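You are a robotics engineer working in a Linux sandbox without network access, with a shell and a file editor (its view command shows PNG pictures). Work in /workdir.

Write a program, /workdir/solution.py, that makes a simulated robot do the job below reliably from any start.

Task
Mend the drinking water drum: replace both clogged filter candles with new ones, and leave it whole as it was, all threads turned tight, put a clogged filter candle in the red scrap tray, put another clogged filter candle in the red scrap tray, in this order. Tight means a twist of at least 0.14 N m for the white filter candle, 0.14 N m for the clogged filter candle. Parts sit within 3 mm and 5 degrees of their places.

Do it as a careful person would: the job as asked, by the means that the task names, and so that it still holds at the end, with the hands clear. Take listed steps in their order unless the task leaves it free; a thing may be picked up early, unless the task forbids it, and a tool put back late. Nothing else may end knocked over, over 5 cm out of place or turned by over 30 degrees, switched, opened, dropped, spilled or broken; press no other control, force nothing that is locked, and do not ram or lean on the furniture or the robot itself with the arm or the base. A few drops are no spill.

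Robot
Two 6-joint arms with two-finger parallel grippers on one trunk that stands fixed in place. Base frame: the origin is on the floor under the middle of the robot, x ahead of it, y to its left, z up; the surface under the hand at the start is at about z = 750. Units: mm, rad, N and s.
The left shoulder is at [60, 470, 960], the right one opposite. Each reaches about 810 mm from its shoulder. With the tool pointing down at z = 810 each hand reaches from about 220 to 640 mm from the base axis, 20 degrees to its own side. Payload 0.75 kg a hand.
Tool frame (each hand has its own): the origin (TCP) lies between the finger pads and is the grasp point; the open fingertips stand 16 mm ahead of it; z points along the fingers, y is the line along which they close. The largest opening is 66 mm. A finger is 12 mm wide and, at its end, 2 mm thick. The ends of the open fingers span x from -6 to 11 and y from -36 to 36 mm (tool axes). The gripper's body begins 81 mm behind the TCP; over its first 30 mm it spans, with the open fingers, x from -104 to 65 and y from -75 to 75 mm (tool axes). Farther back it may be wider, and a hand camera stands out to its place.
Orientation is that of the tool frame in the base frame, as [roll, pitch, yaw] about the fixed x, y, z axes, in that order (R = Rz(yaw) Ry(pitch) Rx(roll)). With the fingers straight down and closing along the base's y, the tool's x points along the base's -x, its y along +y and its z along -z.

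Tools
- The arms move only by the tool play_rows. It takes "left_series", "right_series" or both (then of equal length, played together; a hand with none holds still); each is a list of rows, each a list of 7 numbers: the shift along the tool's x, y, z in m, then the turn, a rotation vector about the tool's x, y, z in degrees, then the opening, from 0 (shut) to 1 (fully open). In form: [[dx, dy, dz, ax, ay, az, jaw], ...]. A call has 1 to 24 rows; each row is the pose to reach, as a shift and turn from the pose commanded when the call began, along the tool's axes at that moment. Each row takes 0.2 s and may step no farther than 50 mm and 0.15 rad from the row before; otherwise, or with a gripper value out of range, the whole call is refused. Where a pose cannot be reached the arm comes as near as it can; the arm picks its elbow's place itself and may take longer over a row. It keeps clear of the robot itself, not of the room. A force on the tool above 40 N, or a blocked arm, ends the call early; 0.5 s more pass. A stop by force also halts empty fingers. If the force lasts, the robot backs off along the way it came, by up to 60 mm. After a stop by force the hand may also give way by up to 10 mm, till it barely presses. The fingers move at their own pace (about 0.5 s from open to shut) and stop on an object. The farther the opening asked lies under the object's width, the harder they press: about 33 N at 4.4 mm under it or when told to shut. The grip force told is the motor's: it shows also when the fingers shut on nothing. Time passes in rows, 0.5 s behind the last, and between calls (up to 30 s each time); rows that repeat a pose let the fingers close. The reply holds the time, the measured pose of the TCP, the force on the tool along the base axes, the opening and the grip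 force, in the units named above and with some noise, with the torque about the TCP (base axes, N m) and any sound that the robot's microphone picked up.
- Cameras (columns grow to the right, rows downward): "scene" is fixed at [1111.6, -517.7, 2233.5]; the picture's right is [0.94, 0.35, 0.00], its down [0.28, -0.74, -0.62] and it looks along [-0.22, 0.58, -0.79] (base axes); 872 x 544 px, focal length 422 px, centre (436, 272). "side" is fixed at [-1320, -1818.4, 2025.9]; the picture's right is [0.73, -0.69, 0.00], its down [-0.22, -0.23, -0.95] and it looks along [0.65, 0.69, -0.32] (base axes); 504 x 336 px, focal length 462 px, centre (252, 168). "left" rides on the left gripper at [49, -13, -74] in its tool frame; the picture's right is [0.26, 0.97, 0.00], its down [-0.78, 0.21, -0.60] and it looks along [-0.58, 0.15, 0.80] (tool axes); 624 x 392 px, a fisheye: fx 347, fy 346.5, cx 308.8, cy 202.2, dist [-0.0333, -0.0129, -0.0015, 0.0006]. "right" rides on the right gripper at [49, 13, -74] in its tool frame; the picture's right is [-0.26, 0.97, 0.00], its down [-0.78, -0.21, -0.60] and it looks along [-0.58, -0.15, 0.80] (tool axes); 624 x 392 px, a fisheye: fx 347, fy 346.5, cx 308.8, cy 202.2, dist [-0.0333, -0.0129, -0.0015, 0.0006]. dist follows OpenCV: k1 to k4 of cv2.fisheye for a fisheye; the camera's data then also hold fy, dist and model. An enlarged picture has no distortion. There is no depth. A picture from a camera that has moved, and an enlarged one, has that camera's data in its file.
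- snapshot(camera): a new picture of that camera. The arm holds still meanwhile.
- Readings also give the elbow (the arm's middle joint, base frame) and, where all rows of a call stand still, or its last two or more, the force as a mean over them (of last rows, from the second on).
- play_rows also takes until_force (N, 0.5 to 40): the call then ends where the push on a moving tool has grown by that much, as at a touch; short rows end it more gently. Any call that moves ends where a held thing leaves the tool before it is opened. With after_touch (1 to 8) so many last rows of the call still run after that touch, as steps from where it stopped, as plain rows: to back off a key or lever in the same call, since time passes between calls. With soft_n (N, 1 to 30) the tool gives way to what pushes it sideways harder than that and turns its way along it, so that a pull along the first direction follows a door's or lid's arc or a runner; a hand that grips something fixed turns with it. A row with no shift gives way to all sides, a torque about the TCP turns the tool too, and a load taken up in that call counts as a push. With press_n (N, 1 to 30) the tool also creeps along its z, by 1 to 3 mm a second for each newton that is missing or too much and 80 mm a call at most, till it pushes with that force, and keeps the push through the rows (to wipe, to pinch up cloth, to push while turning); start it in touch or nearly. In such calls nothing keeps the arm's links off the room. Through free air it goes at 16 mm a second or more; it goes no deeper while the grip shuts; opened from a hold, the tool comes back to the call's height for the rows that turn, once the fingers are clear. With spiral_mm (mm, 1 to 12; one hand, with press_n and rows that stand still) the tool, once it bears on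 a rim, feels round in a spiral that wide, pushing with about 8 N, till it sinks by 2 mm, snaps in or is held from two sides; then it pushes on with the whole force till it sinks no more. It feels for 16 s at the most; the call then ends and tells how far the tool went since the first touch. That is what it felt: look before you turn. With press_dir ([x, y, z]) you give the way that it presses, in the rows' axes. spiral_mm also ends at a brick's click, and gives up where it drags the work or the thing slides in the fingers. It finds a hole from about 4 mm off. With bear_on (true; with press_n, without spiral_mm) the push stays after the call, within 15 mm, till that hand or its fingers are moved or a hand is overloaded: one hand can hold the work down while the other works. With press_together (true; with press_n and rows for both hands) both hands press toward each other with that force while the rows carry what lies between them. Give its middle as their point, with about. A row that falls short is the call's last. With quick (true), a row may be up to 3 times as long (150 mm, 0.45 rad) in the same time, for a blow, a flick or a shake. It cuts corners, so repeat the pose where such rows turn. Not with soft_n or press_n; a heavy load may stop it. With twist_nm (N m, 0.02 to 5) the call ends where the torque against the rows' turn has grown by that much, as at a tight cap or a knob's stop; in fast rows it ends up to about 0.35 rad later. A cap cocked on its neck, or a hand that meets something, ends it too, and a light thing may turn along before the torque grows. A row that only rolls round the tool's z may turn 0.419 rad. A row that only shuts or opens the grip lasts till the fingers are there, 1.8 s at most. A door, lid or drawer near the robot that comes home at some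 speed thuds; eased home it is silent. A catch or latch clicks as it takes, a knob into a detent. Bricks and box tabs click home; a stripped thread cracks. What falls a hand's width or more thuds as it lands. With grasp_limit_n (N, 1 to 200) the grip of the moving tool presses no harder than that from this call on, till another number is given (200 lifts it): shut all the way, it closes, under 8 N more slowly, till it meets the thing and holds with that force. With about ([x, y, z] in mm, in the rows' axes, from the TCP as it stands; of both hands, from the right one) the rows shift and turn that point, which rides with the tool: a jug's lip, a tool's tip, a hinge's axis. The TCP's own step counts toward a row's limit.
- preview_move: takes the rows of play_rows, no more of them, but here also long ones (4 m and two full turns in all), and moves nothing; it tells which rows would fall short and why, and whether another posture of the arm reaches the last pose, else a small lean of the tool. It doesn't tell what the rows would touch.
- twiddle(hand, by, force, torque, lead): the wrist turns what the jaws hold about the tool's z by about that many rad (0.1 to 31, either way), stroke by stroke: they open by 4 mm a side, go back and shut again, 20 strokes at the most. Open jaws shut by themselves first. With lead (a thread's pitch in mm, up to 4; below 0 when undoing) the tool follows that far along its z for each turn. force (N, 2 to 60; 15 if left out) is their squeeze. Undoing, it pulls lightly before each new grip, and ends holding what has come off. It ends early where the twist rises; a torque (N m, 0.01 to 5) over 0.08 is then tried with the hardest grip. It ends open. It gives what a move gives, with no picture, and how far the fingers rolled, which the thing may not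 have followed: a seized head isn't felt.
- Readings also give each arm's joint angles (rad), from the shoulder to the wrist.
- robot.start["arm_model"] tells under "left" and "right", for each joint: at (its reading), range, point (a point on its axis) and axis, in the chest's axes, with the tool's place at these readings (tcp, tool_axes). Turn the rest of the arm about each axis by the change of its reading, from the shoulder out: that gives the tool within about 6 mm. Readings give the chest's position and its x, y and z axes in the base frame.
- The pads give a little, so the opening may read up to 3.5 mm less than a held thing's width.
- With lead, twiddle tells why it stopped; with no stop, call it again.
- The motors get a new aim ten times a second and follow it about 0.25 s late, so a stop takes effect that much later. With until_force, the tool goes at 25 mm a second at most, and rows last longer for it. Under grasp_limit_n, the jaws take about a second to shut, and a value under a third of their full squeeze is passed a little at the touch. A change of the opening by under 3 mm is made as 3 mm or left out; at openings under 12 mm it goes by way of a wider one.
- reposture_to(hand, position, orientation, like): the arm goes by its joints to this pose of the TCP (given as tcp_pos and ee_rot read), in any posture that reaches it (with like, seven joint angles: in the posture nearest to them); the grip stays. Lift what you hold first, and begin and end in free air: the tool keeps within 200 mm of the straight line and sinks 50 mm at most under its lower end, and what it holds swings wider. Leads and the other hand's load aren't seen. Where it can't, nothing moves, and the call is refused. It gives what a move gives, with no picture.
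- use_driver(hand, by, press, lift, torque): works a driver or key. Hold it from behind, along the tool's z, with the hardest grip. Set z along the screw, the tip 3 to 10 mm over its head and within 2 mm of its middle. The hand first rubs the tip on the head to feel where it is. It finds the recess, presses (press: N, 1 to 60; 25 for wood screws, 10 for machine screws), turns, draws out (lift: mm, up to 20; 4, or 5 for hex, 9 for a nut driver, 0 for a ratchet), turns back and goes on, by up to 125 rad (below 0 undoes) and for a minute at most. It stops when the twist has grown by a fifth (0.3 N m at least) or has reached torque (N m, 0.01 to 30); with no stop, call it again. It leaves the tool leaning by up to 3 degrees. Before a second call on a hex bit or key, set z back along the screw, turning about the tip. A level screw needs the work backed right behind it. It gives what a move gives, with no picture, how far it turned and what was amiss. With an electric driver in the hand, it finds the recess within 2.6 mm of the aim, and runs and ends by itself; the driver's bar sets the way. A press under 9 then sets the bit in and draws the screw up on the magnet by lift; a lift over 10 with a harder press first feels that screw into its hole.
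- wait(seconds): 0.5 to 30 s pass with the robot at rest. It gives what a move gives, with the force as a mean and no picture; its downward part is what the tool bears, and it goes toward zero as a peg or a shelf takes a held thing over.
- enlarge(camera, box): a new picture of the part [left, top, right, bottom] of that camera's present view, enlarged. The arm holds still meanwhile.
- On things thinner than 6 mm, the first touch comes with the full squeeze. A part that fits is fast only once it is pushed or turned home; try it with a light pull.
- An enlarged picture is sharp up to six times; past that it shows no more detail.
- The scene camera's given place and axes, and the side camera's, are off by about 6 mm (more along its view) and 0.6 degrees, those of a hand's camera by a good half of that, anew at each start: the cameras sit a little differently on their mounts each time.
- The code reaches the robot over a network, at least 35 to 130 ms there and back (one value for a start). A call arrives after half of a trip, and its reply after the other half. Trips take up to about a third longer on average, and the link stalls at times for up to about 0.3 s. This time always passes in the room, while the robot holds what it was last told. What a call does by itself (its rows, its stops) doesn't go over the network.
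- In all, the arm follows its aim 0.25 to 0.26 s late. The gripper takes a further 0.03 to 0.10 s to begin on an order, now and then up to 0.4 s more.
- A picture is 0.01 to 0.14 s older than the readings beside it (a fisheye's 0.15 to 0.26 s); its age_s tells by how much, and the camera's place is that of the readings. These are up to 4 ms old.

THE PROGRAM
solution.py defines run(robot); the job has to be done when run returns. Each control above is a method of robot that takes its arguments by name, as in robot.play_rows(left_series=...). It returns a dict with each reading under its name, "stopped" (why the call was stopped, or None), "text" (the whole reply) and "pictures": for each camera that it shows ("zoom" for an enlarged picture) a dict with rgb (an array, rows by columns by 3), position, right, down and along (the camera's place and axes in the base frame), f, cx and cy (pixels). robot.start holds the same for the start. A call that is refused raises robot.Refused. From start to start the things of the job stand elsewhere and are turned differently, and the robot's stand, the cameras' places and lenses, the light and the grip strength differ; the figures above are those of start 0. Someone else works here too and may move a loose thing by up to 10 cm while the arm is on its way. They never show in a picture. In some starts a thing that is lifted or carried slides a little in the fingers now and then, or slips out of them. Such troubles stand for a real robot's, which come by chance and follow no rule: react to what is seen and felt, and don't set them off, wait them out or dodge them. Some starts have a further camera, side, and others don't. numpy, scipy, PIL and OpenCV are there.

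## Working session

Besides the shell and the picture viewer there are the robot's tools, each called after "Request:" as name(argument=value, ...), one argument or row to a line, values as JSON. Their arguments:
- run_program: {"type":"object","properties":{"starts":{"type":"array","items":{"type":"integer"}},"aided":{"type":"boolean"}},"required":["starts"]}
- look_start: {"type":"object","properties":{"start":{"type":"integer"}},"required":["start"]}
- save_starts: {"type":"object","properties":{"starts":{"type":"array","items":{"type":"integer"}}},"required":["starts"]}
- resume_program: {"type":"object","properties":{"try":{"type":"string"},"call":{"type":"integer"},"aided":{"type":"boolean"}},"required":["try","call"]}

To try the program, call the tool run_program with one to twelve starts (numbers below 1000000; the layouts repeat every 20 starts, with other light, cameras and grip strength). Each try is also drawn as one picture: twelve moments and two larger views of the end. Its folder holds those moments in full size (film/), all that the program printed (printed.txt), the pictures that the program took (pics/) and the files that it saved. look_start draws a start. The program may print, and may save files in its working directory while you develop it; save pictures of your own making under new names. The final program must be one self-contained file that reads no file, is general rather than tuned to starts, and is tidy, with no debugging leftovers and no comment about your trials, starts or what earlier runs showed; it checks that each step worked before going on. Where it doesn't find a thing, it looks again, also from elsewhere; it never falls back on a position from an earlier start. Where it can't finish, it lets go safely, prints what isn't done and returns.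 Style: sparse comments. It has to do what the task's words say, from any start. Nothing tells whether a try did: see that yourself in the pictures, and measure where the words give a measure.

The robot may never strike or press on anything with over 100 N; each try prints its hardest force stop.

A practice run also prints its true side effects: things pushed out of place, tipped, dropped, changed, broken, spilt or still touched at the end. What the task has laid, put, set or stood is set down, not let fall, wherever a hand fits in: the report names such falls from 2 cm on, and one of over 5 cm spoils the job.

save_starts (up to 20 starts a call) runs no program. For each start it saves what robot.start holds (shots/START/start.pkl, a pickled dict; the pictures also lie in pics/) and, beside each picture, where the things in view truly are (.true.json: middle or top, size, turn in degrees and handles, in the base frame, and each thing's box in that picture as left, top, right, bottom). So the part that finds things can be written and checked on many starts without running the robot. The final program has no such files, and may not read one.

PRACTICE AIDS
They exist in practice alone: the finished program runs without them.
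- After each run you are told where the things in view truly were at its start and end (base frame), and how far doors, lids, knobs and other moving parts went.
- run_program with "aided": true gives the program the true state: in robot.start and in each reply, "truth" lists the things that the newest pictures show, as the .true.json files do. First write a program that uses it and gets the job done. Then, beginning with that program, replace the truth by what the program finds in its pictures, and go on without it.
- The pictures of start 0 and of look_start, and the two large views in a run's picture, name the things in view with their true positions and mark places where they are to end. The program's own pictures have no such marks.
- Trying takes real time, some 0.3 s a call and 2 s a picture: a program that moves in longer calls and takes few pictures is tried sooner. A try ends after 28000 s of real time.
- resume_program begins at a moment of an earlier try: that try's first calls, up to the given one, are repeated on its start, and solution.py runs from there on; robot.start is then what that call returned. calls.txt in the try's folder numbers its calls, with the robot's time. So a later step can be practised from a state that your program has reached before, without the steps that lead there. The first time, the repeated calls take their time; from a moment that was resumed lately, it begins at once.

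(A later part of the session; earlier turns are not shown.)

```bash
cd /workdir && ls runs && cat runs/013_start8/printed.txt | tail -20; ls runs/013_start8; grep -n "^==\|^!!\|END" runs/013_start*/log.txt | cut -c1-170
```

```text
002_start6
003_start0
004_start2
004_start8
005_start2
005_start8
006_start8
007_start8
008_start8
009_start6
010_start8
011_start2
011_start8
012_start0
012_start1
012_start10
012_start11
012_start12
012_start19
012_start2
012_start4
012_start5
012_start7
012_start8
012_start9
013_start0
013_start1
013_start10
013_start19
013_start2
013_start8
Done.
calls.txt
film
film.png
log.pkl
log.txt
pics
printed.txt
solution.py
runs/013_start0/log.txt:1:== wrapped [] try 0 t0
runs/013_start0/log.txt:82:== open_drum [] try 0 t62.1
runs/013_start0/log.txt:108:== find_sockets [] try 0 t103.0
runs/013_start0/log.txt:119:== take_out [0] try 0 t113.3
runs/013_start0/log.txt:174:== lay_aside ['clogged0'] try 0 t197.5
runs/013_start0/log.txt:211:== put_in [0] try 0 t236.9
runs/013_start0/log.txt:309:== screw_home [0] try 0 t329.2
runs/013_start0/log.txt:376:== take_out [1] try 0 t424.7
runs/013_start0/log.txt:432:== lay_aside ['clogged1'] try 0 t507.5
runs/013_start0/log.txt:473:== put_in [1] try 0 t548.0
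runs/013_start0/log.txt:561:== screw_home [1] try 0 t627.0
runs/013_start0/log.txt:634:== close_drum [] try 0 t726.0
runs/013_start0/log.txt:679:== scrap ['clogged1'] try 0 t769.0
runs/013_start0/log.txt:722:== scrap ['clogged0'] try 0 t803.3
runs/013_start0/log.txt:763:!! TROUBLE the clogged candle was not seen at its place ['scrap', 'lay', 'see']
runs/013_start0/log.txt:767:== scrap ['clogged0'] try 1 t843.9
runs/013_start0/log.txt:810:!! TROUBLE the clogged candle cannot be found ['scrap', 'fetch', 'seek']
runs/013_start0/log.txt:814:== scrap ['clogged0'] try 2 t889.2
runs/013_start0/log.txt:859:!! TROUBLE the clogged candle cannot be found ['scrap', 'fetch', 'seek']
runs/013_start0/log.txt:863:== scrap ['clogged0'] try 3 t936.3
runs/013_start0/log.txt:930:== clear [] try 0 t995.8
runs/013_start0/log.txt:933:END t 999.9 real 2512 cpu 164
runs/013_start1/log.txt:1:== wrapped [] try 0 t0
runs/013_start1/log.txt:82:== open_drum [] try 0 t61.6
runs/013_start1/log.txt:105:== find_sockets [] try 0 t96.6
runs/013_start1/log.txt:112:== take_out [0] try 0 t100.9
runs/013_start1/log.txt:169:== lay_aside ['clogged0'] try 0 t185.6
runs/013_start1/log.txt:211:!! TROUBLE the clogged candle was not seen at its place ['lay_aside', 'lay', 'see']
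runs/013_start1/log.txt:215:== lay_aside ['clogged0'] try 1 t228.8
runs/013_start1/log.txt:245:== put_in [0] try 0 t254.8
runs/013_start1/log.txt:351:== screw_home [0] try 0 t342.6
runs/013_start1/log.txt:420:== take_out [1] try 0 t440.8
runs/013_start1/log.txt:460:!! TROUBLE the left hand has no proper grip ['take_out', 'wrapped', 'turn', 'shut']
runs/013_start1/log.txt:464:== take_out [1] try 1 t507.7
runs/013_start1/log.txt:470:!! TROUBLE the drum was not seen at its place ['take_out', 'grip_socket', 'close_on', 'see']
runs/013_start1/log.txt:474:== take_out [1] try 2 t518.0
runs/013_start1/log.txt:507:!! TROUBLE the clogged candle is not free of its thread ['take_out']
runs/013_start1/log.txt:511:== take_out [1] try 3 t567.9
runs/013_start1/log.txt:517:!! TROUBLE the drum was not seen at its place ['take_out', 'grip_socket', 'close_on', 'see']
runs/013_start1/log.txt:521:== take_out [1] try 4 t578.2
runs/013_start1/log.txt:551:== lay_aside ['clogged1'] try 0 t612.2
runs/013_start1/log.txt:592:== put_in [1] try 0 t650.6
runs/013_start1/log.txt:642:!! TROUBLE the left arm was stopped ['put_in', 'go', 'jump', 'ended']
runs/013_start1/log.txt:644:== put_in [1] try 1 t698.3
runs/013_start1/log.txt:647:!! TROUBLE the new candle was not seen at its place ['put_in', 'see']
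runs/013_start1/log.txt:649:== put_in [1] try 2 t699.8
runs/013_start1/log.txt:652:!! TROUBLE the new candle was not seen at its place ['put_in', 'see']
runs/013_start1/log.txt:654:== put_in [1] try 3 t701.4
runs/013_start1/log.txt:657:!! TROUBLE the new candle was not seen at its place ['put_in', 'see']
runs/013_start1/log.txt:659:== put_in [1] try 4 t703.0
runs/013_start1/log.txt:662:!! TROUBLE the new candle was not seen at its place ['put_in', 'see']
runs/013_start1/log.txt:693:END t 703.0 real 1859 cpu 111
runs/013_start10/log.txt:1:== wrapped [] try 0 t0
runs/013_start10/log.txt:70:== open_drum [] try 0 t51.3
runs/013_start10/log.txt:94:== find_sockets [] try 0 t88.1
runs/013_start10/log.txt:110:== take_out [0] try 0 t109.4
runs/013_start10/log.txt:187:== lay_aside ['clogged0'] try 0 t215.8
runs/013_start10/log.txt:237:== put_in [0] try 0 t264.8
runs/013_start10/log.txt:348:== screw_home [0] try 0 t372.0
runs/013_start10/log.txt:417:!! TROUBLE the new candle was not seen at its place ['screw_home', 'wrapped', 'gauge', 'see']
runs/013_start10/log.txt:420:== screw_home [0] try 1 t470.6
runs/013_start10/log.txt:471:!! TROUBLE the new candle was not seen at its place ['screw_home', 'wrapped', 'gauge', 'see']
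runs/013_start10/log.txt:474:== screw_home [0] try 2 t522.8
runs/013_start10/log.txt:506:!! TROUBLE the new candle was not seen at its place ['screw_home', 'wrapped', 'gauge', 'see']
runs/013_start10/log.txt:509:== screw_home [0] try 3 t552.9
runs/013_start10/log.txt:544:== take_out [1] try 0 t581.1
runs/013_start10/log.txt:620:== lay_aside ['clogged1'] try 0 t684.2
runs/013_start10/log.txt:660:== put_in [1] try 0 t723.6
runs/013_start10/log.txt:706:!! TROUBLE the left arm was stopped ['put_in', 'go', 'jump', 'ended']
runs/013_start10/log.txt:708:== put_in [1] try 1 t772.7
runs/013_start10/log.txt:760:== screw_home [1] try 0 t812.0
runs/013_start10/log.txt:830:== close_drum [] try 0 t909.2
runs/013_start10/log.txt:904:== scrap ['clogged1'] try 0 t978.8
runs/013_start10/log.txt:923:!! TROUBLE the clogged candle slipped out of the right hand ['scrap', 'seek', 'look_at', 'go', 'jump', 'ended', 'check_loads']
runs/013_start10/log.txt:927:== scrap ['clogged1'] try 1 t1000.0
runs/013_start10/log.txt:935:!! TROUBLE the left hand has no room or reach ['scrap', 'fetch', 'pick_up', 'wrapped', 'choose']
runs/013_start10/log.txt:936:== scrap ['clogged1'] try 2 t1007.1
runs/013_start10/log.txt:937:!! TROUBLE the left hand has no room or reach ['scrap', 'fetch', 'pick_up', 'wrapped', 'choose']
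runs/013_start10/log.txt:938:== scrap ['clogged1'] try 3 t1007.1
runs/013_start10/log.txt:939:!! TROUBLE the left hand has no room or reach ['scrap', 'fetch', 'pick_up', 'wrapped', 'choose']
runs/013_start10/log.txt:940:== scrap ['clogged1'] try 4 t1007.1
runs/013_start10/log.txt:941:!! TROUBLE the left hand has no room or reach ['scrap', 'fetch', 'pick_up', 'wrapped', 'choose']
runs/013_start10/log.txt:942:== clear [] try 0 t1007.1
runs/013_start10/log.txt:943:END t 1007.1 real 2432 cpu 128
runs/013_start19/log.txt:1:== wrapped [] try 0 t0
runs/013_start19/log.txt:83:== open_drum [] try 0 t68.4
runs/013_start19/log.txt:114:== find_sockets [] try 0 t110.8
runs/013_start19/log.txt:129:== take_out [0] try 0 t133.2
runs/013_start19/log.txt:185:== lay_aside ['clogged0'] try 0 t218.9
runs/013_start19/log.txt:214:!! TROUBLE the right arm was stopped ['lay_aside', 'lay', 'go', 'jump', 'jump', 'ended']
runs/013_start19/log.txt:216:== lay_aside ['clogged0'] try 1 t252.1
runs/013_start19/log.txt:231:== put_in [0] try 0 t265.8
runs/013_start19/log.txt:331:== screw_home [0] try 0 t363.2
runs/013_start19/log.txt:387:== take_out [1] try 0 t448.0
runs/013_start19/log.txt:439:== lay_aside ['clogged1'] try 0 t526.0
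runs/013_start19/log.txt:487:== put_in [1] try 0 t574.2
runs/013_start19/log.txt:581:== screw_home [1] try 0 t659.4
runs/013_start19/log.txt:654:== close_drum [] try 0 t755.3
runs/013_start19/log.txt:708:== scrap ['clogged1'] try 0 t812.7
runs/013_start19/log.txt:726:!! TROUBLE the right arm was stopped ['scrap', 'seek', 'look_at', 'go', 'jump', 'ended']
runs/013_start19/log.txt:728:== scrap ['clogged1'] try 1 t829.4
runs/013_start19/log.txt:761:== scrap ['clogged0'] try 0 t855.2
runs/013_start19/log.txt:806:== clear [] try 0 t891.4
runs/013_start19/log.txt:808:END t 895.2 real 2144 cpu 131
runs/013_start2/log.txt:1:== wrapped [] try 0 t0
runs/013_start2/log.txt:73:== open_drum [] try 0 t54.1
runs/013_start2/log.txt:103:== find_sockets [] try 0 t93.6
runs/013_start2/log.txt:114:== take_out [0] try 0 t105.8
runs/013_start2/log.txt:175:== lay_aside ['clogged0'] try 0 t190.4
runs/013_start2/log.txt:222:== put_in [0] try 0 t232.4
runs/013_start2/log.txt:278:!! TROUBLE the drum was not seen at its place ['put_in', 'see']
runs/013_start2/log.txt:280:== put_in [0] try 1 t290.9
runs/013_start2/log.txt:300:!! TROUBLE the drum was not seen at its place ['put_in', 'wrapped', 'gauge', 'see']
runs/013_start2/log.txt:302:== put_in [0] try 2 t310.4
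runs/013_start2/log.txt:318:!! TROUBLE the drum was not seen at its place ['put_in', 'wrapped', 'gauge', 'see']
runs/013_start2/log.txt:320:== put_in [0] try 3 t325.0
runs/013_start2/log.txt:333:!! TROUBLE the drum was not seen at its place ['put_in', 'see']
runs/013_start2/log.txt:335:== put_in [0] try 4 t336.2
runs/013_start2/log.txt:410:== screw_home [0] try 0 t395.3
runs/013_start2/log.txt:488:== take_out [1] try 0 t497.0
runs/013_start2/log.txt:543:== lay_aside ['clogged1'] try 0 t575.0
runs/013_start2/log.txt:588:== put_in [1] try 0 t614.4
runs/013_start2/log.txt:685:== screw_home [1] try 0 t697.0
runs/013_start2/log.txt:746:== close_drum [] try 0 t784.2
runs/013_start2/log.txt:794:== scrap ['clogged1'] try 0 t825.3
runs/013_start2/log.txt:848:== scrap ['clogged0'] try 0 t864.9
runs/013_start2/log.txt:887:!! TROUBLE the right hand has no room or reach ['scrap', 'lay', 'wrapped', 'choose']
runs/013_start2/log.txt:889:== scrap ['clogged0'] try 1 t898.2
runs/013_start2/log.txt:911:!! TROUBLE the right arm was stopped ['scrap', 'lay', 'lower', 'move', 'follow', 'play', 'ended']
runs/013_start2/log.txt:913:== scrap ['clogged0'] try 2 t914.2
runs/013_start2/log.txt:945:!! TROUBLE the clogged candle was not seen at its place ['scrap', 'lay', 'see']
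runs/013_start2/log.txt:949:== scrap ['clogged0'] try 3 t946.4
runs/013_start2/log.txt:964:!! TROUBLE the clogged candle was not seen at its place ['scrap', 'fetch', 'pick_up', 'close_on', 'see']
runs/013_start2/log.txt:968:== scrap ['clogged0'] try 4 t961.1
runs/013_start2/log.txt:979:!! TROUBLE the left hand has no room or reach ['scrap', 'fetch', 'pick_up', 'wrapped', 'choose']
runs/013_start2/log.txt:980:== clear [] try 0 t971.2
runs/013_start2/log.txt:981:END t 971.2 real 2371 cpu 159
runs/013_start8/log.txt:1:== wrapped [] try 0 t0
runs/013_start8/log.txt:90:== open_drum [] try 0 t74.6
runs/013_start8/log.txt:120:== find_sockets [] try 0 t117.4
runs/013_start8/log.txt:131:== take_out [0] try 0 t129.7
runs/013_start8/log.txt:186:== lay_aside ['clogged0'] try 0 t211.9
runs/013_start8/log.txt:223:== put_in [0] try 0 t248.6
runs/013_start8/log.txt:312:== screw_home [0] try 0 t330.3
runs/013_start8/log.txt:381:== take_out [1] try 0 t421.1
runs/013_start8/log.txt:436:== lay_aside ['clogged1'] try 0 t501.2
runs/013_start8/log.txt:475:== put_in [1] try 0 t538.3
runs/013_start8/log.txt:608:== screw_home [1] try 0 t641.1
runs/013_start8/log.txt:677:== close_drum [] try 0 t731.0
runs/013_start8/log.txt:727:== scrap ['clogged1'] try 0 t779.9
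runs/013_start8/log.txt:775:== scrap ['clogged0'] try 0 t816.1
runs/013_start8/log.txt:829:== clear [] try 0 t857.5
runs/013_start8/log.txt:832:END t 861.5 real 2195 cpu 125
```

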